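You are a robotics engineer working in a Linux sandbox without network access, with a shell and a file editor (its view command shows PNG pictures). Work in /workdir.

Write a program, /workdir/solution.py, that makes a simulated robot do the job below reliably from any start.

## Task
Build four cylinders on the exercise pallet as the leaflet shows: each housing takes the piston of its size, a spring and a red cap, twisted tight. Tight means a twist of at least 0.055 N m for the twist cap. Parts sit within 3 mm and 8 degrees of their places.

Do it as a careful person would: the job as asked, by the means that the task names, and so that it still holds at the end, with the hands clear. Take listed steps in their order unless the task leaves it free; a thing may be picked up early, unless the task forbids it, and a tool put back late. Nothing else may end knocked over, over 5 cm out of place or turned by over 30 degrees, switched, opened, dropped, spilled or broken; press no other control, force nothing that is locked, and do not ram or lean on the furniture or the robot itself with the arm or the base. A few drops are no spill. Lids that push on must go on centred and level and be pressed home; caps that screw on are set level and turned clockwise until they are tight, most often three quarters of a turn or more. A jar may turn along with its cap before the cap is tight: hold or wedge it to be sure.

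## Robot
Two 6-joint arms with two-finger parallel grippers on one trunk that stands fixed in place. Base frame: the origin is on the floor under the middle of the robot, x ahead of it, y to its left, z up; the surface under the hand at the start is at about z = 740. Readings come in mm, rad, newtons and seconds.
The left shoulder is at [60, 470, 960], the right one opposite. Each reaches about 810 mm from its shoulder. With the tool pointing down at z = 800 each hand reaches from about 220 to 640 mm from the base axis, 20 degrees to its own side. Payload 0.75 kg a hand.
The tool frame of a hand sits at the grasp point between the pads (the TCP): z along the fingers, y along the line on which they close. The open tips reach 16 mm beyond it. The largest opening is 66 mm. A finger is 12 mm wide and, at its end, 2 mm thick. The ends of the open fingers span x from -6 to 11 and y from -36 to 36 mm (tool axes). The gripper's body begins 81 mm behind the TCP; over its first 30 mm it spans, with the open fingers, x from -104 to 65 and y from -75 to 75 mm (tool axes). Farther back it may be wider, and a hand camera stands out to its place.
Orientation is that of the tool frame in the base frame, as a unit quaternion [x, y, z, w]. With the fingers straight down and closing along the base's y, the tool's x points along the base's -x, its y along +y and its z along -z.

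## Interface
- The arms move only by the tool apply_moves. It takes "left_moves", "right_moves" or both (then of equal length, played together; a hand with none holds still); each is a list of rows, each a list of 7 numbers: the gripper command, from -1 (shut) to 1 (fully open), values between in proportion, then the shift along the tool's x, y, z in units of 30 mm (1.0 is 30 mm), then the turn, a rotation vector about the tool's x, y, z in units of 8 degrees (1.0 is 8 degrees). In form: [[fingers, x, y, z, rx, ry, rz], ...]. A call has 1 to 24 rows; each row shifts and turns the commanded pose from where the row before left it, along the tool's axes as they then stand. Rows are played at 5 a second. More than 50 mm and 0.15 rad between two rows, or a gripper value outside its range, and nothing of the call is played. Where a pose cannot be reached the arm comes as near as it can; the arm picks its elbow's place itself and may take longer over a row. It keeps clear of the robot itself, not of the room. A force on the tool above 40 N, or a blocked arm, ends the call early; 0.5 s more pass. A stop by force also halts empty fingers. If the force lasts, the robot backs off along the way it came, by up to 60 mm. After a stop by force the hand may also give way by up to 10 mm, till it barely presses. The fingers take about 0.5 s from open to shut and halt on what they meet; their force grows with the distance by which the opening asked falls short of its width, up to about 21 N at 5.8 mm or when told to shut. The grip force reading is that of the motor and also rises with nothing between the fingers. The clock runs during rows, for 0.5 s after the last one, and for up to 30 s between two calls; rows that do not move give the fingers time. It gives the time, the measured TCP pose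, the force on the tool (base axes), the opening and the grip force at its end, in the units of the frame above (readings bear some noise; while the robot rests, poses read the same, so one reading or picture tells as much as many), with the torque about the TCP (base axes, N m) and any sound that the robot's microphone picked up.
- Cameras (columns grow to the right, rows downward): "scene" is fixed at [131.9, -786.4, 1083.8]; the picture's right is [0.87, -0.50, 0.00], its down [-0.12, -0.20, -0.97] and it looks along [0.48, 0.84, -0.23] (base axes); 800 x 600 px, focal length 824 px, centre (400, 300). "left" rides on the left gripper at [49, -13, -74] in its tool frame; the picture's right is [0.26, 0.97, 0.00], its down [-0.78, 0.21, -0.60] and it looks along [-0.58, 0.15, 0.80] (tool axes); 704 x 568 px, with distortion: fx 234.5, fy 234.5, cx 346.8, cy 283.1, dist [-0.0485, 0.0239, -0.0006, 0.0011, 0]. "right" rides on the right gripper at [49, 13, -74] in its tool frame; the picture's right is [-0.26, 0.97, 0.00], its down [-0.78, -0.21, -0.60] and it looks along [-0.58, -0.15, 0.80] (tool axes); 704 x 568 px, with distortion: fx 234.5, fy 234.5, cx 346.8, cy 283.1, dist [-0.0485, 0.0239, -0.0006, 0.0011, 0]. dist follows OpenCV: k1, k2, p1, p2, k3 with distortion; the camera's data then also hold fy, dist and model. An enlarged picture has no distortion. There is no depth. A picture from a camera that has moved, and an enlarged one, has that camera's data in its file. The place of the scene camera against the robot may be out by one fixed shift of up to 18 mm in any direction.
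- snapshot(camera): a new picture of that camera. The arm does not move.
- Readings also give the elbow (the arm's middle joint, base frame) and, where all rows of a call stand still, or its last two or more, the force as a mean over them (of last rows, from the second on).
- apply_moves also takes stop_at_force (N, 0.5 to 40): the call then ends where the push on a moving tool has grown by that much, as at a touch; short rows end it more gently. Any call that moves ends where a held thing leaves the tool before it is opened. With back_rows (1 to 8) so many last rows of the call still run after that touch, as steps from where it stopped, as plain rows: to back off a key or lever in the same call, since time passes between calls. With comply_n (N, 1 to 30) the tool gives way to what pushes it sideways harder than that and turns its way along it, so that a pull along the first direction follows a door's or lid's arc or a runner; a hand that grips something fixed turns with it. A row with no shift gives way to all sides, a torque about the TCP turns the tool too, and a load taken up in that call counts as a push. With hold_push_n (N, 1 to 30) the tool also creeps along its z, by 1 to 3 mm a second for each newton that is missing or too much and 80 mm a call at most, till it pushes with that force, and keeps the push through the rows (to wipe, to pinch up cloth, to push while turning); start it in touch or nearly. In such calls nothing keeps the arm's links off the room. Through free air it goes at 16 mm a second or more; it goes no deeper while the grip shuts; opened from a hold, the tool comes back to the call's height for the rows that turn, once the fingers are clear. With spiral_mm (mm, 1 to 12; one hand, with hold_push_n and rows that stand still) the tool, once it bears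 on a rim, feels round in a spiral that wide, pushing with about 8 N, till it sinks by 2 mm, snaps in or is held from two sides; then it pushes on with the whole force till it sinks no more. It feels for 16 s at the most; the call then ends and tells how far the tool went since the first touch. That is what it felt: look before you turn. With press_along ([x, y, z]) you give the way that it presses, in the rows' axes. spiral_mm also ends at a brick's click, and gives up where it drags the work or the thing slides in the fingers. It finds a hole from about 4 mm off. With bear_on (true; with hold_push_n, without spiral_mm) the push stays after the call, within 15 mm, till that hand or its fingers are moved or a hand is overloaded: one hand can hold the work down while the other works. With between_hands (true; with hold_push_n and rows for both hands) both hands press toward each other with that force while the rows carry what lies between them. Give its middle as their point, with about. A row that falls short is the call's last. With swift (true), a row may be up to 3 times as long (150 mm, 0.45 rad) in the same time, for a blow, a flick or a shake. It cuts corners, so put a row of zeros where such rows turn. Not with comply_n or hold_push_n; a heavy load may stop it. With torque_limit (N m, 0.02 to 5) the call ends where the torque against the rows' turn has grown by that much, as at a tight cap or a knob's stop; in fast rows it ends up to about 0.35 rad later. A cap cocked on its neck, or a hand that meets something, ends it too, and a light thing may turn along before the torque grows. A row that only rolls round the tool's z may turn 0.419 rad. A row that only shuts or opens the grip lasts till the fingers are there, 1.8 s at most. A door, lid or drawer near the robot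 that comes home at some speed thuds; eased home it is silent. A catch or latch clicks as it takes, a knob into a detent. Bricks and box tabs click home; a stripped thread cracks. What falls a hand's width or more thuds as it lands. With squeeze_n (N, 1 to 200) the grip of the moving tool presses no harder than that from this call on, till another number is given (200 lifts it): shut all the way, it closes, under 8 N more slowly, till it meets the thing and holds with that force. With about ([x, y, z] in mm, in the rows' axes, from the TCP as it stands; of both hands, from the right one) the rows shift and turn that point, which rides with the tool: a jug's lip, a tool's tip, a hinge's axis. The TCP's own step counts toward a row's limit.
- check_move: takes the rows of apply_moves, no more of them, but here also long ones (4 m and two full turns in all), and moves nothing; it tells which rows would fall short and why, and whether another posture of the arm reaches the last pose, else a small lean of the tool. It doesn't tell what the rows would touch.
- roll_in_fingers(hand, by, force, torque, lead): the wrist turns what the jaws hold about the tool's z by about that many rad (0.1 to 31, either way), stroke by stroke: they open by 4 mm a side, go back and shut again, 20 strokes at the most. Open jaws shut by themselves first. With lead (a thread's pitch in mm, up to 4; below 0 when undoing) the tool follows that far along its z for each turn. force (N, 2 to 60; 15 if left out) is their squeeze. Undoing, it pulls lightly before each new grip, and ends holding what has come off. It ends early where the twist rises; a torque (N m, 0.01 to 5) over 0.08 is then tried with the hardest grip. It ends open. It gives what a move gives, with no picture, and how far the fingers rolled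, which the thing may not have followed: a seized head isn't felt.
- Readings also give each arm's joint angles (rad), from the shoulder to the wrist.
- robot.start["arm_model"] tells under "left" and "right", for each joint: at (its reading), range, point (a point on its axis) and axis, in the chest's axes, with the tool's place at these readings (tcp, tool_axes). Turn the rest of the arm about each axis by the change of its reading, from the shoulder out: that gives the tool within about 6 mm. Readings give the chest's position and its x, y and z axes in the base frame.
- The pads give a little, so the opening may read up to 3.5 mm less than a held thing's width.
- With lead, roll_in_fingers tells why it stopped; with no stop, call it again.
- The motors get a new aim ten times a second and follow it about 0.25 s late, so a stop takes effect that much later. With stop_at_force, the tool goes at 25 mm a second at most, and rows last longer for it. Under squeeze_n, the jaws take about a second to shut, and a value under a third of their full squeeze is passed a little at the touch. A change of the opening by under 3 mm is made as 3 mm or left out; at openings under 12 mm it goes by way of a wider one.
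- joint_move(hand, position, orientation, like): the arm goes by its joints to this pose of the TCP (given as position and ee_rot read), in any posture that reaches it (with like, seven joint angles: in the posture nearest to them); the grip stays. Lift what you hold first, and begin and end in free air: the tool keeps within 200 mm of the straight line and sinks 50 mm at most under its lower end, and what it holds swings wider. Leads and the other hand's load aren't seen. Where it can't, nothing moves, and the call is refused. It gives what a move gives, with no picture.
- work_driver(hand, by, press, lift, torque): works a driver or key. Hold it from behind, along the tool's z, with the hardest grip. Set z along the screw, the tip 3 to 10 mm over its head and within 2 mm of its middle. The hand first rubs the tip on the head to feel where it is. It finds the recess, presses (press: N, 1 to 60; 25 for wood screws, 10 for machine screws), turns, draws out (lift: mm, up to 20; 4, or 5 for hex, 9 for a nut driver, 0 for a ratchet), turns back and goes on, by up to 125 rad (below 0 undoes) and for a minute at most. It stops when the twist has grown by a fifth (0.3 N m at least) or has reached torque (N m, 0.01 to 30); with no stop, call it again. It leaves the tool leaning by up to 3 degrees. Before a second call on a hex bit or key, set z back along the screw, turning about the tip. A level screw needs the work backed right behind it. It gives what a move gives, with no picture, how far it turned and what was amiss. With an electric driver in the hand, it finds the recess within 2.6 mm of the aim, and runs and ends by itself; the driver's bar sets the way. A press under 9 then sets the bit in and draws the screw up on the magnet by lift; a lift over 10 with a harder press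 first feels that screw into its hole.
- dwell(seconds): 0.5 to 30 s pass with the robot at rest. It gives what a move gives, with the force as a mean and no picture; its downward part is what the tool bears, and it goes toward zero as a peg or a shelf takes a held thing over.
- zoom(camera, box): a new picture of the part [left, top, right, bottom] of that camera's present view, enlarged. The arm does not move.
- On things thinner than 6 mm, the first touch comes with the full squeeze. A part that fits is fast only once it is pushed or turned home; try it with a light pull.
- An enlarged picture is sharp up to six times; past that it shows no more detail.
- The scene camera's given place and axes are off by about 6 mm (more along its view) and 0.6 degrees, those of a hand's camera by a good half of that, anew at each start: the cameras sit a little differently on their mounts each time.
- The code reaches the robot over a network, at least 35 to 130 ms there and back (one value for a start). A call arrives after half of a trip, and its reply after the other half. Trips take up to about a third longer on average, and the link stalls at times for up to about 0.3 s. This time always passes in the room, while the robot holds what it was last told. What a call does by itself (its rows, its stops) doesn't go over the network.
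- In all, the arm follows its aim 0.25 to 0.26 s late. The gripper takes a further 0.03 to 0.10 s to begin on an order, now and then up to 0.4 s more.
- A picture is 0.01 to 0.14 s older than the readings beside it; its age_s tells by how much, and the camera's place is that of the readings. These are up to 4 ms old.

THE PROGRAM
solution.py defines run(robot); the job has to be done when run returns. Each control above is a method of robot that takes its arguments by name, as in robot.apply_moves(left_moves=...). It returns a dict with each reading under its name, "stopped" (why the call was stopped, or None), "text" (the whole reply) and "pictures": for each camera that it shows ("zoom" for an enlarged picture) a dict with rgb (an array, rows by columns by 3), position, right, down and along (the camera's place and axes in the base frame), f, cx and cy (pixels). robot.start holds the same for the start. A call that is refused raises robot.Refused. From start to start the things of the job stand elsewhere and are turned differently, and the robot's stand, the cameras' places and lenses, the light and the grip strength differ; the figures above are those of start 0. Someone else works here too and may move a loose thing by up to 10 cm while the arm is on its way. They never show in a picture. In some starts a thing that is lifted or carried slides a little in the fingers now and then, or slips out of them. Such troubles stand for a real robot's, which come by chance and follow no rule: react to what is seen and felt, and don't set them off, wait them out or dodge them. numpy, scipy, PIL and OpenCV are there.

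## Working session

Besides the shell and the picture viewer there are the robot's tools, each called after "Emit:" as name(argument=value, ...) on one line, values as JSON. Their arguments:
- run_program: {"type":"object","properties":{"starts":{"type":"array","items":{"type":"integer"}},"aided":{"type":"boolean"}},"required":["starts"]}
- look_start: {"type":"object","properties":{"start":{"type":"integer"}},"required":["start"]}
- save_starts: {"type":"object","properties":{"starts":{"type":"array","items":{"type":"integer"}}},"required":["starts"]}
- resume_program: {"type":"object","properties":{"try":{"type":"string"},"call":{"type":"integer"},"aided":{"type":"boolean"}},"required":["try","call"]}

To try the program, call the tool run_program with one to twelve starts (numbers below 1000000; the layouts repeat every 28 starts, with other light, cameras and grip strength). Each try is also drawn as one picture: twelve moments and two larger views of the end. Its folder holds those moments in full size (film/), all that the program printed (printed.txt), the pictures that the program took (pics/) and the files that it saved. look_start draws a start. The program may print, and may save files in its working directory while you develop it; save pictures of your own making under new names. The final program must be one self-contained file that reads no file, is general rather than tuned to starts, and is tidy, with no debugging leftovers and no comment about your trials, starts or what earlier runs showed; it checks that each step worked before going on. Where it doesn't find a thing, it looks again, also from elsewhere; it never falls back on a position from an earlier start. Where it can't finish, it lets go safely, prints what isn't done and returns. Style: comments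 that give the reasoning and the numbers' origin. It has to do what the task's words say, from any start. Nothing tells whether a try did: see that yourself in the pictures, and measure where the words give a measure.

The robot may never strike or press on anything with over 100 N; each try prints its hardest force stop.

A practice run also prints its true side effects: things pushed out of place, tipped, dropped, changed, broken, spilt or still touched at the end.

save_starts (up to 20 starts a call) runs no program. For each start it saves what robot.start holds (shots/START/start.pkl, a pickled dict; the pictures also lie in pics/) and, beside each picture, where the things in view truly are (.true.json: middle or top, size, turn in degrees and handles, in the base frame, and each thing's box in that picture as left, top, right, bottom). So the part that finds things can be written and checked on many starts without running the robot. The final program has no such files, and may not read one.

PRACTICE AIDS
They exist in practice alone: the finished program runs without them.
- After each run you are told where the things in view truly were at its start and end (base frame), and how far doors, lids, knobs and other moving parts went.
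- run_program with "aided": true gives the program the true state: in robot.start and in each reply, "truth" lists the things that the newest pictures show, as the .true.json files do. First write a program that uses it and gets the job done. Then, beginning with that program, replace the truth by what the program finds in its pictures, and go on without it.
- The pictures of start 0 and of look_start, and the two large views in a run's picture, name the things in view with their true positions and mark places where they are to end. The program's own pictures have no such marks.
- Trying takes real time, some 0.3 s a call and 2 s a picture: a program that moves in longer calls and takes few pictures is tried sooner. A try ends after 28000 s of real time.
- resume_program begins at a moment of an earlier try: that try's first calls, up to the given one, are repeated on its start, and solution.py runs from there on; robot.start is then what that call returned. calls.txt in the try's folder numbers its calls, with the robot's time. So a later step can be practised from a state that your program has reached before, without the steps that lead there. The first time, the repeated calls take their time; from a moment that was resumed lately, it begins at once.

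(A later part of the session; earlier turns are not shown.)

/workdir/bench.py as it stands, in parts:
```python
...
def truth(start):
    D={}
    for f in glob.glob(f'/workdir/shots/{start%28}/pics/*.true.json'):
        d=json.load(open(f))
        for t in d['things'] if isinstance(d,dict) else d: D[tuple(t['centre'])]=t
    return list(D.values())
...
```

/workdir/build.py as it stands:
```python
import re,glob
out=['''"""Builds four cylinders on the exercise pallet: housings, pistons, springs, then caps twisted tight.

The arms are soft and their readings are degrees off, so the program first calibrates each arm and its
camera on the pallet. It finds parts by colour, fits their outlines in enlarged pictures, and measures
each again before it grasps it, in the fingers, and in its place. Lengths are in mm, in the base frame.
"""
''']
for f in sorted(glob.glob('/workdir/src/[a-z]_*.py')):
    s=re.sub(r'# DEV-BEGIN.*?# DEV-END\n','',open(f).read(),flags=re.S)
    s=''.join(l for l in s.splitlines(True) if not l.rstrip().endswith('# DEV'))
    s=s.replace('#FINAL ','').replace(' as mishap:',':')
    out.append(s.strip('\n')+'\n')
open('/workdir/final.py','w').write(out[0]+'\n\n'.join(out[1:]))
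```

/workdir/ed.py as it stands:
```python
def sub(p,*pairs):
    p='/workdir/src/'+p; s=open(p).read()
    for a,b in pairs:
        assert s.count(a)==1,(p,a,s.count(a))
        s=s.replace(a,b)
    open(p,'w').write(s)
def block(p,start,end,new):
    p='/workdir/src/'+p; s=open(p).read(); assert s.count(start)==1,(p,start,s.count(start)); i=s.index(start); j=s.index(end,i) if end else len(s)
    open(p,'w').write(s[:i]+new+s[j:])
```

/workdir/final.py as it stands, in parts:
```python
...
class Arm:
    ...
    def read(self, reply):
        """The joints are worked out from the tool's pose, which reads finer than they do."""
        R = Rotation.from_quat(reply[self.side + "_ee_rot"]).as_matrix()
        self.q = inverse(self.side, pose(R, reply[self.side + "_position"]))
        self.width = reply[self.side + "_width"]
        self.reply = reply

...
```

```bash
cd /workdir && awk '/^# -+ the things/{exit} {print}' final.py
```

```text
"""Builds four cylinders on the exercise pallet: housings, pistons, springs, then caps twisted tight.

The arms are soft and their readings are degrees off, so the program first calibrates each arm and its
camera on the pallet. It finds parts by colour, fits their outlines in enlarged pictures, and measures
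each again before it grasps it, in the fingers, and in its place. Lengths are in mm, in the base frame.
"""
import itertools
from contextlib import suppress
from dataclasses import dataclass
from functools import cache
from operator import itemgetter

import cv2
import numpy as np
from numpy.lib.stride_tricks import sliding_window_view
from scipy.optimize import least_squares
from scipy.spatial import ConvexHull
from scipy.spatial.transform import Rotation

# ---------------------------------------------------------------- geometry

UP = np.array([0.0, 0.0, 1.0])
DEG = np.pi / 180
norm = np.linalg.norm
SCORE = itemgetter(0)  # fits and options are tuples that begin with their score or cost


def unit(v):
    v = np.asarray(v, float)
    return v / np.maximum(norm(v, axis=-1, keepdims=True), 1e-12)


def rot(v):
    """The rotation matrix of a rotation vector."""
    return cv2.Rodrigues(np.asarray(v, float))[0]


def rotvec(R):
    return Rotation.from_matrix(R).as_rotvec()


def angle(a, b):
    return np.arccos(np.clip(unit(a) @ unit(b), -1, 1))


def swing(a, b):
    """The least rotation that takes direction a to direction b."""
    return rot(unit(np.cross(a, b)) * angle(a, b))


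def pose(R=np.eye(3), p=(0, 0, 0)):
    T = np.eye(4)
    T[:3, :3], T[:3, 3] = R, p
    return T


def inv(T):
    return pose(T[:3, :3].T, -T[:3, :3].T @ T[:3, 3])


def apply(T, P):
    return np.asarray(P, float) @ T[:3, :3].T + T[:3, 3]


def shifted(T, d):
    return pose(T[:3, :3], T[:3, 3] + d)


def turned(T, R, about):
    return pose(R @ T[:3, :3], about + R @ (T[:3, 3] - about))


def level(az):
    return np.array([np.cos(az), np.sin(az), 0.0])


def between(A, B, t):
    """The pose a share t of the way from A to B."""
    return pose(A[:3, :3] @ rot(t * rotvec(A[:3, :3].T @ B[:3, :3])), A[:3, 3] + t * (B[:3, 3] - A[:3, 3]))


def apart(A, B):
    """The distance and the angle between two poses."""
    return norm(A[:3, 3] - B[:3, 3]), norm(rotvec(A[:3, :3].T @ B[:3, :3]))


# ---------------------------------------------------------------- shapes
# A shape tells which of its edges a camera sees: points, tangents, and for
# each the direction in which the picture gets brighter (zero if unknown).


def ring(r, z, bright=0, centre=(0, 0), step=1.5):
    n = max(12, int(2 * np.pi * r / step))
    a = np.arange(n) * 2 * np.pi / n
    out = np.c_[np.cos(a), np.sin(a), np.zeros(n)]
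    return np.c_[r * out + [*centre, z], np.cross(UP, out), bright * out]


def stroke(a, b, bright=(0, 0, 0), step=1.5):
    a, b = np.asarray(a, float), np.asarray(b, float)
    n = max(2, int(norm(b - a) / step))
    t = (np.arange(n)[:, None] + 0.5) / n
    return np.c_[a + t * (b - a), np.tile([*unit(b - a), *bright], (n, 1))]


class Turned:
    """A part of revolution, z up from its foot. Blocks are (r0, r1, z0, z1),
    rims (r, z, +1 if brighter outside), walls (r, z0, z1). A small rim gets as
    many points as a large one, since it tells as much."""
    freedom = 5

    def __init__(self, colour, blocks, rims, walls, step):
        self.colour, self.walls, self.step = colour, walls, step
        self.rims = np.concatenate([ring(*r, step=min(step, r[0] / 7)) for r in rims])
        self.radius = max(b[1] for b in blocks)
        self.height = max(b[3] for b in blocks)
        solid = np.zeros((300, 240), np.uint8)  # 0.1 mm cells, z from -2
        for r0, r1, z0, z1 in blocks:
            solid[round(z0 * 10) + 20:round(z1 * 10) + 21, round(r0 * 10):round(r1 * 10) + 1] = 1
        self.solid = cv2.erode(solid, np.ones((5, 5), np.uint8))

    def hides(self, P, eye):
        d = unit(eye - P)
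        mid = (([0, 0, self.height / 2] - P) * d).sum(1)
        reach = np.hypot(self.radius, self.height / 2)
        hidden = norm(P + d * np.maximum(mid, 0)[:, None] - [0, 0, self.height / 2], axis=1) < reach
        t = np.maximum(mid[hidden, None] + np.arange(-reach, reach, 0.7), 0.5)
        X = P[hidden, None] + d[hidden, None] * t[..., None]
        i = np.clip(X[..., 2] * 10 + 20.5, 0, 299).astype(int)
        j = np.minimum(np.hypot(X[..., 0], X[..., 1]) * 10 + 0.5, 239).astype(int)
        hidden[hidden] = self.solid[i, j].any(1)
        return hidden

    def edges(self, eye):
        E = [self.rims]
        for (r, z0, z1), s in itertools.product(self.walls, (1, -1)):
            a = np.arctan2(eye[1], eye[0]) + s * np.arccos(min(1, r / np.hypot(*eye[:2])))
            E.append(stroke(r * level(a) + z0 * UP, r * level(a) + z1 * UP, step=self.step))
        E = np.concatenate(E)
        return E[~self.hides(E[:, :3], eye)]


class Convex:
    """A convex solid that may stand in the line of sight."""

    def __init__(self, corners):
        self.corners = np.array(corners, float)
        self.faces = np.unique(ConvexHull(self.corners).equations.round(6), axis=0)

    def hides(self, P, eye):
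        a = P @ self.faces[:, :3].T + self.faces[:, 3]
        b = self.faces[:, :3] @ eye + self.faces[:, 3]
        t = a / np.where(a == b, 1e-9, a - b)
        enter = np.where(a > 0, t, 0).max(1)
        leave = np.where(b > 0, t, 1).min(1)
        return (enter < leave) & ~((a > 0) & (b > 0)).any(1)


def finger_corners(side, width, length):
    """The hand's frame has the tool's axes and its origin midway between the
    fingertips. A fingertip is 10 x 1.5 mm; the slopes of its four faces were
    measured in the hand cameras' pictures."""
    return [[x, side * (width / 2 + y), -d] for d in (0, length)
            for x in (-5.05 - 0.343 * d, 5.05 + 0.193 * d)
            for y in (0.14 + 0.093 * d, 1.68 + 0.463 * d)]


class Fingers:
    freedom, colour = 3, None

    def __init__(self, width):
        self.width = width
        self.solids = []
        for s in (1, -1):
            self.solids.append(Convex(finger_corners(s, width, 60)))
            self.solids.append(Convex([[x, s * (width / 2 + y), z] for x, z in
                                       ((-22, -46), (14, -46), (-32, -62), (25, -58), (-32, -100), (25, -100))
                                       for y in (7, 28)]))

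    def hides(self, P, eye):
        return np.any([c.hides(P, eye) for c in self.solids], 0)

    def edges(self, eye):
        E = []
        for s in (1, -1):
            C = np.array(finger_corners(s, self.width, 25))
            ray = C - eye
            side = np.cross(ray.mean(0), [0, 1, 0])
            flat = np.c_[ray[:, 1], ray @ unit(side)] / (ray @ unit(ray.mean(0)))[:, None]
            hull = ConvexHull(flat).vertices
            for i, j in zip(hull, np.roll(hull, 1)):
                if min(i, j) < 4:  # corners 4 to 7 are only where the model ends
                    out = unit(np.cross(ray[i], ray[j]))
                    E.append(stroke(C[i], C[j], out * np.sign(out @ (C[i] - C.mean(0))), 0.8))
        return np.concatenate(E)


class Coil:
    """The spring: black wire, so both of its outlines are dark inside."""
    freedom, colour = 6, None
    radius, height, wire = 7.0, 17.45, 0.45

    def __init__(self):
        turn = np.linspace(0, 5.47, 490)
        z = np.interp(turn, [0, 0.72, 4.75, 5.47], [0.45, 1.03, 16.42, 17.0])  # its ends are wound close
        self.line = np.c_[6.55 * np.cos(2 * np.pi * turn), 6.55 * np.sin(2 * np.pi * turn), z]
        self.along = unit(np.gradient(self.line, axis=0))

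    def hides(self, P, eye):
        return np.zeros(len(P), bool)

    def edges(self, eye):
        """Only where the ground shows beside the wire; turns that overlap in the picture have no edge between them."""
        line, along = self.line[::3], self.along[::3]
        out = unit(np.cross(along, line - eye))
        E = np.concatenate([np.c_[line + s * self.wire * out, along, s * out] for s in (1, -1)])
        nearest = (unit(E[:, :3] + 0.2 * E[:, 6:] - eye) @ unit(self.line - eye).T).max(1)
        return E[np.sqrt(2 - 2 * np.minimum(nearest, 1)) * norm(E[:, :3] - eye, axis=1) > self.wire + 0.08]


# ---------------------------------------------------------------- pictures


def colours(rgb, table, s=1.0):
    """Which pixels have which colour. Each is taken relative to the bare table,
    which cancels the camera's cast; the bounds lie in the gaps between the
    clusters that the things form in log(red/green) and log(blue/green).
    A strictness s below 1 lets in highlights and reflections too."""
    red, green, blue = np.moveaxis(np.log((rgb + 6.0) / (table + 6.0)), -1, 0)
    a, b, light = (red - green) / s, (blue - green) / s, (red + green + blue) / 3
    return {"green": (a < -0.3) & (b < -0.1), "blue": b > 0.38, "red": a > 0.85,
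            "yellow": (b < -0.6) & (a > 0.1), "brass": (b < -0.48) & (a > 0.1),
            "silver": (abs(a - 0.19 / s) < 0.12 / s ** 2) & (abs(b - 0.07 / s) < 0.13 / s ** 2) & (light > -0.6 / s),
            "table": (np.hypot(a, b) < 0.14) & (light > -0.9), "light": light}


class View:
    """A picture, with its camera's pose (right, down, along as x, y, z) and the
    colour that this camera gives the table."""

    def __init__(self, picture, camera, table):
        self.rgb, self.camera, self.table = picture["rgb"], camera, table
        self.f = picture["f"]
        self.centre = np.array([picture["cx"], picture["cy"]]) - 0.5
        if np.any(picture.get("dist", 0)):
            K = np.array([[self.f, 0, self.centre[0]], [0, picture["fy"], self.centre[1]], [0, 0, 1]])
            flat = K.copy()
            flat[1, 1] = self.f
            self.rgb = cv2.undistort(self.rgb, K, np.array(picture["dist"]), None, flat)
        # The square root evens out the grain between dark and bright parts.
        self.root = np.sqrt(self.rgb.astype(np.float32) + 8)
        self.smooth = cv2.GaussianBlur(self.root, (0, 0), 0.8)
        self.covers = []  # (shape, pose) of things that may stand in the way
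        self.maps = {}

    @property
    def eye(self):
        return self.camera[:3, 3]

    def pixel(self, P):
        d = (P - self.eye) @ self.camera[:3, :3]
        return self.centre + self.f * d[..., :2] / np.maximum(d[..., 2:], 1.0)

    def ray(self, uv):
        xy = (np.asarray(uv, float) - self.centre) / self.f
        return np.concatenate([xy, np.ones_like(xy[..., :1])], -1) @ self.camera[:3, :3].T

    def depth(self, p):
        return (p - self.eye) @ self.camera[:3, 2]

    def sample(self, image, uv):
        uv = uv.astype(np.float32)
        return cv2.remap(image, uv[..., 0], uv[..., 1], cv2.INTER_LINEAR, borderMode=cv2.BORDER_REPLICATE)

    def shows(self, P):
        uv = self.pixel(P)
        seen = (uv > 3).all(1) & (uv < np.array(self.rgb.shape[1::-1]) - 4).all(1) & (self.depth(P) > 15)
        for shape, T in self.covers:
            if seen.any():
                back = inv(T)
                seen[seen] = ~shape.hides(apply(back, P[seen]), apply(back, self.eye))
        return seen

    def outline(self, shape, T, every=1):
        """The visible edges: points, pixels, normals and signs of contrast."""
        E = shape.edges(apply(inv(T), self.eye))[::every]
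        P = apply(T, E[:, :3])
        seen = self.shows(P)
        E, P = E[seen], P[seen]
        uv = self.pixel(P)
        t = unit(self.pixel(P + 0.05 * E[:, 3:6] @ T[:3, :3].T) - uv)
        n = np.c_[-t[:, 1], t[:, 0]]
        sign = np.sign(((self.pixel(P + 0.05 * E[:, 6:] @ T[:3, :3].T) - uv) * n).sum(1))
        return P, uv, n, sign

    def beside(self, colour):
        """1 within 3 pixels of this colour, else 0: only there can a part's edge be."""
        if colour not in self.maps:
            mask = np.ones(self.rgb.shape[:2], np.uint8)
            if colour:
                mask &= colours(self.smooth ** 2 - 8, self.table, 0.45)[colour]
            self.maps[colour] = cv2.dilate(cv2.medianBlur(mask, 3), np.ones((7, 7), np.uint8)).astype(np.float32)
        return self.maps[colour]

    def edge_maps(self, scale, pad, colour):
        """How well an edge fits at each pixel of the shrunk picture: 16
        directions of rising brightness, then 8 of any change of colour."""
        if (scale, pad, colour) not in self.maps:
            im = cv2.resize(self.root, None, fx=scale, fy=scale, interpolation=cv2.INTER_AREA)
            im = cv2.GaussianBlur(im, (0, 0), 0.6)
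            gx, gy = (cv2.Sobel(im, cv2.CV_32F, *k, scale=0.125) for k in ((1, 0), (0, 1)))
            whole = (gx ** 2 + gy ** 2).mean(2) + 1e-6
            full = 255 * (cv2.resize(self.beside(colour), im.shape[1::-1], interpolation=cv2.INTER_AREA) > 0.3)
            maps = []
            for k in range(24):
                g = gx * np.cos(k * np.pi / 8) + gy * np.sin(k * np.pi / 8)
                g = np.maximum(g.mean(2), 0) ** 2 if k < 16 else (g ** 2).mean(2)
                m = (full * g / (g + 0.04) * (g / whole) ** 3).astype(np.uint8)
                m = cv2.blur(cv2.dilate(m, np.ones((2, 2), np.uint8), anchor=(0, 0)), (2, 2))
                maps.append(np.pad(m, pad))
            self.maps[scale, pad, colour] = np.array(maps)
        return self.maps[scale, pad, colour]

    def search(self, shape, guesses, reach, grain, keep=6):
        """Slide each guessed pose over the picture by up to reach mm, in steps
        of about grain mm; the best (score, pose) pairs."""
        per_mm = self.f / max(self.depth(guesses[0][:3, 3]), 30)
        scale = min(1.0, round(1 / (grain * per_mm), 2))
        r = int(reach * per_mm * scale) + 1
        windows = sliding_window_view(self.edge_maps(scale, r + 1, shape.colour), (2 * r + 1,) * 2, (1, 2))
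        found = []
        for T in guesses:
            P, uv, n, sign = self.outline(shape, T, 2)
            if len(P) < 15:
                continue
            way = np.round(np.arctan2(n[:, 1], n[:, 0]) / (np.pi / 8)).astype(int)
            way = np.where(sign == 0, 16 + way % 8, (way + 8 * (sign < 0)) % 16)
            u, v = np.round((uv + 0.5) * scale + 0.5).astype(int).T
            score = windows[way, v, u].sum(0, dtype=np.uint32)
            dv, du = np.unravel_index(score.argmax(), score.shape)
            mid = P.mean(0)
            now, then = self.ray(self.pixel(mid)), self.ray(self.pixel(mid) + np.array([du - r, dv - r]) / scale)
            found.append((score.max() / 255 / (len(P) + 10), shifted(T, (then - now) * self.depth(mid))))
        return sorted(found, key=SCORE, reverse=True)[:keep]

    def refine(self, shape, T, spans=(8, 5, 3, 2), freedom=None):
        """Pull the shape's edges onto the picture's, looking ever fewer pixels
        to each side. Gives the share of its edges that were found, and the pose."""
        free = freedom or shape.freedom
        score = 0.0
        for span in spans:
            P, uv, n, sign = self.outline(shape, T)
            if len(P) < 15:
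                return 0.0, T
            o = np.arange(-1.5 * span - 1, 1.5 * span + 1.1, 0.5)
            line = uv[:, None] + n[:, None] * o[:, None]
            along = np.c_[n[:, 1], -n[:, 0]][:, None]
            profile = sum(self.sample(self.smooth, line + k * along) for k in (-1.5, 0, 1.5)) / 3
            step = profile[:, 2:] - profile[:, :-2]
            g = np.where(sign[:, None] == 0, np.sqrt((step ** 2).mean(2)), sign[:, None] * step.mean(2))
            before, here, after = g[:, :-2], g[:, 1:-1], g[:, 2:]
            peak = np.maximum(here - 0.04, 0) ** 2 * (here > before) * (here >= after)
            strength = peak / (peak + 0.1 ** 2) * self.sample(self.beside(shape.colour), line[:, 2:-2])
            place = o[2:-2] + np.clip(0.25 * (before - after) / np.minimum(before - 2 * here + after, -1e-6), -0.25, 0.25)
            J = np.stack([((self.pixel(P + 0.01 * d) - uv) * n).sum(1) * 100 for d in np.eye(3)], 1)
            mid = P.mean(0)
            J = np.c_[J, np.cross(P - mid, J) @ T[:3, :3]][:, :free]
            if free == 5:  # a part of revolution must tip about a point of its axis
                mid = T[:3, 3] + T[:3, 2] * ((mid - T[:3, 3]) @ T[:3, 2])
                J[:, 3:] = (np.cross(P - mid, J[:, :3]) @ T[:3, :3])[:, :2]
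            x, rows = np.zeros(free), np.arange(len(P))
            for _ in range(6):
                miss = place - (J @ x)[:, None]
                weight = strength * np.exp(-0.5 * (miss / (0.55 * span)) ** 2)
                best = weight.argmax(1)
                w, miss = weight[rows, best], miss[rows, best]
                x += np.linalg.solve((J.T * w) @ J + np.diag([0.05] * 3 + [10.0] * 3)[:free, :free], (J.T * w) @ miss)
            x = np.r_[x, np.zeros(6 - free)]
            T = shifted(turned(T, rot(T[:3, :3] @ x[3:]), mid), x[:3])
            score = w.sum() / (len(w) + 10)
        return score, T

    def find(self, shape, guesses, reach, grain, keep=6, freedom=None):
        """The best (score, pose) near these guesses. A wide pull can lead edges that lie
        close together astray, so the best slides are also tried with a narrow one."""
        slid = [T for _, T in self.search(shape, guesses, reach, grain, keep)]
        rough = sorted((self.refine(shape, T, (10, 7, 4), freedom) for T in slid), key=SCORE, reverse=True)
        fine = [self.refine(shape, T, (4, 3, 2), freedom) for _, T in rough[:3]]
        fine += [self.refine(shape, T, (2, 2, 2), freedom) for T in slid[:3]]
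        return max(fine, key=SCORE, default=(0.0, guesses[0]))

    def at_depths(self, guesses, mid, steps):
        """The guesses moved along the line of sight by these many mm."""
        return [shifted(T, d * unit(apply(T, mid) - self.eye)) for T in guesses for d in steps]
```

```bash
cd /workdir && cat src/f_finding.py src/g_calibration.py | grep -v "# DEV"
```

```text
# ---------------------------------------------------------------- finding parts

SLIGHTLY = ((0, 1), (9, 6))  # the tilts tried on a part whose pose is roughly known
ANYHOW = tuple((tilt, round(16 * np.sin(tilt * DEG))) for tilt in range(20, 180, 20))  # on one that has fallen


def disc(r):
    a = np.arange(-int(r), int(r) + 1)
    return (np.hypot(*np.meshgrid(a, a)) <= r).astype(np.uint8)


def mean_in(mask, r):
    return cv2.filter2D(mask.astype(np.float32), -1, disc(r) / disc(r).sum())


class Ground:
    """A picture laid flat at the height of its middle, a cell to the mm."""

    def __init__(self, view, middle, half):
        steps = np.arange(-half, half + 1.0)
        self.points = middle + np.stack(np.meshgrid(steps, steps, [0], indexing="ij"), -1)[:, :, 0]
        self.seen = view.shows(self.points.reshape(-1, 3)).reshape(len(steps), -1)
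        blur = 0.3 * view.f / view.depth(middle)
        self.rgb = view.sample(cv2.GaussianBlur(view.rgb, (0, 0), blur), view.pixel(self.points))
        self.seen &= self.rgb.any(-1)  # the corners that undistorting leaves empty
        self.colour = colours(self.rgb, view.table)

    def shows(self, p, r):
        """Whether all within r of p is in the picture."""
        near = norm(self.points - p, axis=-1) < r
        return near.sum() > 3 * r * r and self.seen[near].all()

    def spots(self, kind):
        """Patches of the kind's colour and size as (score, point), the clearest first."""
        colour = self.colour
        if kind is SPRING:  # the ground shows through it: it is only darker than what is round it
            light = colour["light"].astype(np.float32)
            mask = cv2.morphologyEx(light, cv2.MORPH_CLOSE, disc(11)) - light > 0.22
            mask &= mean_in(colour["blue"] | colour["green"] | colour["brass"] | colour["red"], 3) < 0.1
        else:
            mask = colour[kind.shape.colour]
        mask, r = mask & self.seen, kind.spot
        near, far = 1.3 * r + 6, 1.3 * r + 12
        around = (mean_in(mask, far) * far ** 2 - mean_in(mask, near) * near ** 2) / (far ** 2 - near ** 2)
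        score = cv2.GaussianBlur(mean_in(mask, r) - around, (0, 0), 2)
        whole = mean_in(self.seen, r + 4) > (0.97 if kind is SPRING else 0.65)  # the fingers' edges are dark too
        peaks = (score == cv2.dilate(score, disc(r + 5))) & (score > 0.3) & whole
        return sorted(zip(score[peaks], self.points[peaks]), key=SCORE, reverse=True)

    def gaps(self):
        """For each cell, how far it is from the board or anything else on the table."""
        taken = (mean_in(self.seen & ~self.colour["table"], 1.5) > 0.6).astype(np.uint8)
        return cv2.distanceTransform(1 - taken, cv2.DIST_L2, 3).clip(0, 30) - cv2.distanceTransform(taken, cv2.DIST_L2, 3).clip(0, 30)


def tint(view, kind, P, strictness=0.7):
    """The share of these points, of those that show, that has the part's colour in the picture."""
    P = P[view.shows(P)]
    if len(P) == 0:
        return 0.0
    return colours(view.sample(view.rgb, view.pixel(P)[None]), view.table, strictness)[kind.shape.colour].mean()


def sight(view, kind, T, reach, tilts, depth):
    """Fit a part within reach mm of pose T, and depth mm nearer or farther. Rings of
    another part may fit too, but a true fit has the part's colour on 70 % of its body or more."""
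    guesses = tipped(T, kind.middle, tilts)
    if kind is SPRING:
        guesses = [G @ pose(about_z(k * np.pi / 3)) for G in guesses for k in range(6)]
    score, T = view.find(kind.shape, view.at_depths(guesses, kind.middle, (-depth, 0, depth)), reach, kind.grain)
    return score * (1 if kind is SPRING else min(1, tint(view, kind, apply(T, kind.body)) / 0.7) ** 2), T


def likeliest(view, kind, fits):
    """The best fit, given that a part's two ends are not equally easy to fit."""
    def worth(fit):
        part = Part(kind, fit[1])
        if kind in ROD_ENDS:  # a piston cannot stand on its rod
            return 0 if part.flipped else fit[0]
        return fit[0] * (kind.odds if part.pose[:3, 2] @ (view.eye - part.middle) < 0 else 1)

    return max(fits, key=worth)


def either_end(view, kind, fit):
    """The fit, or the same end for end: a housing or a cap has much the same outline both ways."""
    if kind is SPRING or kind in ROD_ENDS:
        return fit
    return likeliest(view, kind, [fit, sight(view, kind, end_for_end(kind, fit[1]), 5, SLIGHTLY, 3)])


def identify(view, kind, p, tilts):
    """Fit a part at a spot, at any of these tilts. The first fit may have got only
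    the widest part of its outline right, so tilts round that one are tried too."""
    first = likeliest(view, kind, [sight(view, kind, pose(p=p - kind.middle), 10, [tilt], 7) for tilt in tilts])
    if kind is SPRING or first[0] < 0.25:
        return first
    second = sight(view, kind, first[1], 5, ((0, 1), (6, 6), (12, 12), (18, 18)), 3)
    return either_end(view, kind, likeliest(view, kind, [first, second]))


def laid(part):
    """The part's pose, tipped about its middle as it lies on a flat surface, with its y level."""
    R = about_z(np.arctan2(part.pose[1, 2], part.pose[0, 2])) @ about_y(part.kind.tilts[-1][0] * DEG)
    return pose(R, part.middle - R @ part.kind.middle)


def unsunk(view, kind, fit, before):
    """The fit, unless it has a piston sunk into the table: the shiny rod may mirror the leaflet and be
    missed. The piston is then laid on the table, headed as in the pose before, and fitted without tipping."""
    part = Part(kind, fit[1])
    if kind not in ROD_ENDS or part.lowest > TABLE - 3 or max(before[2, 2], part.pose[2, 2]) > 0.5:
        return fit
    part = settled(Part(kind, laid(Part(kind, before))), view.eye, 0)
    return view.find(kind.shape, view.at_depths([part.pose], kind.middle, (-2, 0, 2)), 8, kind.grain, freedom=4)


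def stands_out(view, part):
    """Whether the part's colour ends with it. The holder and the leaflet are large patches of silver."""
    if part.kind is SPRING:
        return True
    reach = norm(part.kind.skin - part.kind.middle, axis=1).max() + 2
    facing = pose(swing(UP, view.eye - part.middle), part.middle)
    return tint(view, part.kind, apply(facing, ring(reach, 0)[:, :3]), 1) < 0.3


def coiled_round(view, T):
    """Whether a spring stands round the rod of the piston at pose T. Beside a bare rod the colour
    changes smoothly, and this measure of its kinks is about 0.1; a wire makes it 0.2 to 0.7."""
    level_with_top = T[:3, 3] + 20.5 * UP
    toward = np.arctan2(*(view.eye - level_with_top)[1::-1])
    across = np.arange(4.7, 7.7, 0.15)[:, None] * level(toward + np.pi / 2)
    P = np.array([level_with_top + d * level(toward) + side * across for d in np.arange(-2.5, 2.6, 0.5) for side in (1, -1)])
    lines = view.sample(view.smooth, view.pixel(P)) / np.sqrt(view.table + 8)
    return np.median(norm(lines[:, 8:] + lines[:, :-8] - 2 * lines[:, 4:-4], axis=-1).max(1)) > 0.15


def end_bare(view, kind, T):
    """Whether the end of the piston's rod shows all round: a spring that stood too high would cross it."""
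    return tint(view, kind, apply(T, ring(2.9, 24.4, step=0.3)[:, :3])) > 0.93


def settled(part, eye, trust):
    """What stands on a flat surface is quite upright, and what lies on the table rests on it: a few
    degrees are the fit's error, and so is a distance from the eye that is more than trust mm out."""
    axis, flat = part.pose[:3, 2], laid(part)[:3, 2]
    if abs(axis[2]) > np.cos(5 * DEG):
        part.pose = turned(part.pose, swing(axis, UP * np.sign(axis[2])), part.middle)
    elif part.lowest < TABLE + 4:
        if angle(axis, flat) < 8 * DEG:
            part.pose = turned(part.pose, swing(axis, flat), part.middle)
        ray, height = eye - part.middle, part.lowest - TABLE
        part.pose = shifted(part.pose, ray / ray[2] * (np.clip(height, -trust, trust) - height))
    return part
# ---------------------------------------------------------------- calibration
# The readings are degrees away from the truth. The errors behave like fixed
# offsets of the joints, so a few looks at the pallet find them for this start.


class Unfinished(Exception):
    """The job cannot go on."""


def viewpoint(arm, p):
    """A pose from which the camera looks down on p from 240 mm, clear of the fingers."""
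    for lean in range(10, 50, 5):
        R = leaning(arm.bearing(p), lean * DEG)
        H = pose(R, p - R @ (arm.mount()[:3, 3] + 240 * about_y(-7 * DEG)[:, 2]))
        if arm.reaches(H) and apply(H, hand_points(arm, 66))[:, 0].min() > BODY:
            return H
    return None


def sweep(arm, H):
    arm.follow(arm.arc(arm.joints(H)))


def see_own_fingers(arm):
    """Find where the camera sits against the fingertips."""
    offsets = []
    for opening in (20, 40, 30, 50):
        arm.fingers(opening)
        view = arm.look(arm.hand[:3, 3], 52)
        view.covers = []
        guesses = view.at_depths([arm.hand], np.zeros(3), np.arange(-12, 13, 2))
        score, T = view.find(Fingers(arm.width), guesses, 15, 0.4)
        if score > 0.5:
            offsets.append((inv(arm.hand) @ T)[:3, 3])
        if len(offsets) == 2:
            arm.given_mount = shifted(arm.given_mount, -np.mean(offsets, 0))
            return arm.fingers(66)
    raise Unfinished(f"the {arm.side} camera does not show its fingers")


def see_table(arm):
    """Take the colour of the bare table under the hand."""
    ground = Ground(arm.look(), np.array([*arm.hand[:2, 3], TABLE]), 60)
    arm.table = np.median(ground.rgb[ground.seen], 0)


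def seek_pallet(view, places):
    """Fit the pallet near one of these places, allowing for an arm that is not yet calibrated."""
    def fit(p, reach):
        guesses = [G for turn in range(-9, 10, 3) for G in tipped(pose(about_z(turn * DEG), p), np.zeros(3), ((0, 1), (4, 4)))]
        score, T = view.find(PALLET, view.at_depths(guesses, np.zeros(3), (-14, -7, 0, 7, 14)), reach, 1.5, keep=8)
        # Two pockets alone would also fit one row further on, so most of the plate must show.
        return score * min(1, view.shows(apply(T, PALLET.top[:, :3])).mean() / 0.8), T

    score, T = max((fit(p, 45) for p in places), key=SCORE)
    # Away from where a search began the perspective is another, so it begins anew where it ended.
    again = fit(view.eye + (T[:3, 3] - view.eye) * (PLATE - view.eye[2]) / (T[2, 3] - view.eye[2]), 15)
    return max((score, T), again, key=SCORE)


def find_pallet(arm):
    """Look down on the table in front of the trunk, from the middle outward.
    Gives the picture that shows the pallet, and its pose."""
    for x, y in itertools.product((520, 420, 620), (40, 150, -70)):
        H = viewpoint(arm, np.array([x, y, TABLE + 25]))
        if H is not None:
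            sweep(arm, H)
            view = arm.look([x, y, PLATE], 150)
            score, T = seek_pallet(view, [np.array([x, y + dy, PLATE]) for dy in (0, 50, -50)])
            if score > 0.55:
                return view, T
    raise Unfinished(f"the {arm.side} camera did not find the pallet")


def adjust(arms, sightings, pallet):
    """Choose both arms' errors and the pallet's place so that all sightings
    (arm, joints, pallet in the camera's frame) agree. Gives the pallet's pose."""
    spread = np.r_[[3 * DEG] * 3, [6 * DEG] * 3, [DEG] * 3, [3.0] * 3]  # of the errors, weighed against 1 mm

    def pallet_at(x):
        return pose(about_z(x[26]), [x[24], x[25], PLATE])

    def misses(x):
        out = [x[:12] / spread, x[12:24] / spread]
        for arm, q, seen in sightings:
            errors = x[12 * arms.index(arm):][:12]
            H = arm.hand_at(q, errors)
            off = pallet_at(x) @ inv(H @ arm.mount(errors) @ seen)
            out += [apply(off, H[:3, 3]) - H[:3, 3], 2.5 * rotvec(off[:3, :3]) / DEG]
        return np.concatenate(out)

    start = np.r_[arms[0].errors, arms[1].errors, pallet[:2, 3], np.arctan2(pallet[1, 0], pallet[0, 0])]
    fit = least_squares(misses, start, loss="soft_l1", x_scale="jac")
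    arms[0].errors, arms[1].errors = fit.x[:12], fit.x[12:24]
    return pallet_at(fit.x)


def calibrate(arms):
    """Gives the pallet's pose. The first arm ends at home, the second over the pallet."""
    for arm in arms:
        sweep(arm, arm.home)
        see_table(arm)
        see_own_fingers(arm)
    sightings = []
    for arm in arms:
        view, T = find_pallet(arm)
        sightings.append((arm, arm.q, inv(view.camera) @ T))
        pallet, count = adjust(arms, sightings, T), 0
        # Turn, lean and roll in degrees, and height: each works other joints.
        for turn, lean, roll, height in ((0, 25, 35, 70), (0, 25, -35, 70), (-30, 42, 0, 60), (30, 42, 0, 60),
                                         (0, 30, 0, 60), (15, 35, 15, 80), (-15, 35, -15, 80)):
            R = leaning(arm.bearing(pallet[:3, 3]) + turn * DEG, lean * DEG, roll * DEG)
            H = pose(R, pallet[:3, 3] - R @ [15, 0, height / np.cos(lean * DEG)])
            if count < 4 and arm.reaches(H):
                sweep(arm, H)
                view = arm.look(pallet[:3, 3], 100)
                score, T = view.find(PALLET, [pallet], 15, 1.0)
                if score < 0.65:
                    score, T = seek_pallet(view, [pallet[:3, 3]])
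                if score > 0.55:
                    sightings.append((arm, arm.q, inv(view.camera) @ T))
                    pallet, count = adjust(arms, sightings, pallet), count + 1
        if count < 3:
            raise Unfinished(f"the {arm.side} camera did not make out the pallet")
        if arm is arms[0]:
            sweep(arm, arm.home)
    return pallet
```

```bash
cd /workdir && sed -i 's|^"""\n\x27\x27\x27\]||' build.py && python3 - <<'E'
s=open('/workdir/build.py').read()
s=s.replace("out[0]+'\\n\\n'.join","out[0]+'\\n'+'\\n\\n'.join")
open('/workdir/build.py','w').write(s)
E
python3 build.py && cp final.py solution.py && head -10 solution.py && cat > unused.py <<'E'
import ast,collections,re
src=open('/workdir/final.py').read(); t=ast.parse(src)
loads=collections.Counter(n.id for n in ast.walk(t) if isinstance(n,ast.Name) and isinstance(n.ctx,ast.Load))
attrs=collections.Counter(n.attr for n in ast.walk(t) if isinstance(n,ast.Attribute) and isinstance(n.ctx,ast.Load))
for n in ast.walk(t):
    if isinstance(n,(ast.FunctionDef,ast.ClassDef)) and not loads[n.name] and not attrs[n.name] and not n.name.startswith('__'): print('unused def',n.name)
    if isinstance(n,ast.Attribute) and isinstance(n.ctx,ast.Store) and not attrs[n.attr]: print('unused attr',n.attr,n.lineno)
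    if isinstance(n,ast.alias) and not loads[(n.asname or n.name).split('.')[0]]: print('unused import',n.name)
    if isinstance(n,ast.AnnAssign) and not attrs[n.target.id]: print('unused field',n.target.id)
    if isinstance(n,ast.FunctionDef):
        L={m.id for m in ast.walk(n) if isinstance(m,ast.Name) and isinstance(m.ctx,ast.Load)}
        S={m.id for m in ast.walk(n) if isinstance(m,ast.Name) and isinstance(m.ctx,ast.Store)}|{a.arg for a in n.args.args}
        u=S-L-{'_','self'}
        if u: print('unused local',n.name,u)
for n in t.body:
    if isinstance(n,ast.Assign):
        for m in ast.walk(n.targets[0]):
            if isinstance(m,ast.Name) and not loads[m.id]: print('unused const',m.id)
print('max line',max(map(len,src.splitlines())),sum(len(l)>135 for l in src.splitlines()))
print(re.findall(r'open\(|pickle|truth',src))
E
python3 unused.py
```

```text
"""Builds four cylinders on the exercise pallet: housings, pistons, springs, then caps twisted tight.

The arms are soft and their readings are degrees off, so the program first calibrates each arm and its
camera on the pallet. It finds parts by colour, fits their outlines in enlarged pictures, and measures
each again before it grasps it, in the fingers, and in its place. Lengths are in mm, in the base frame.
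"""

import itertools
from contextlib import suppress
from dataclasses import dataclass
unused def run
unused local hides {'eye'}
max line 139 1
['truth']
```

```bash
cd /workdir && python3 - <<'E'
from ed import *
sub('g_calibration.py',("# The readings are degrees away from the truth. The errors behave like fixed","# The hands are degrees away from their readings. The errors behave like fixed"))
E
python3 build.py && cp final.py solution.py && cp final.py sol_073.py && python3 -c "import solution"; awk 'length>135' solution.py
```

```text
        for cost, H, span in (*proper_grips(room, arm, part, pocket), *makeshift_grips(part), *overturning_grips(part), *high_grips(part)):
```

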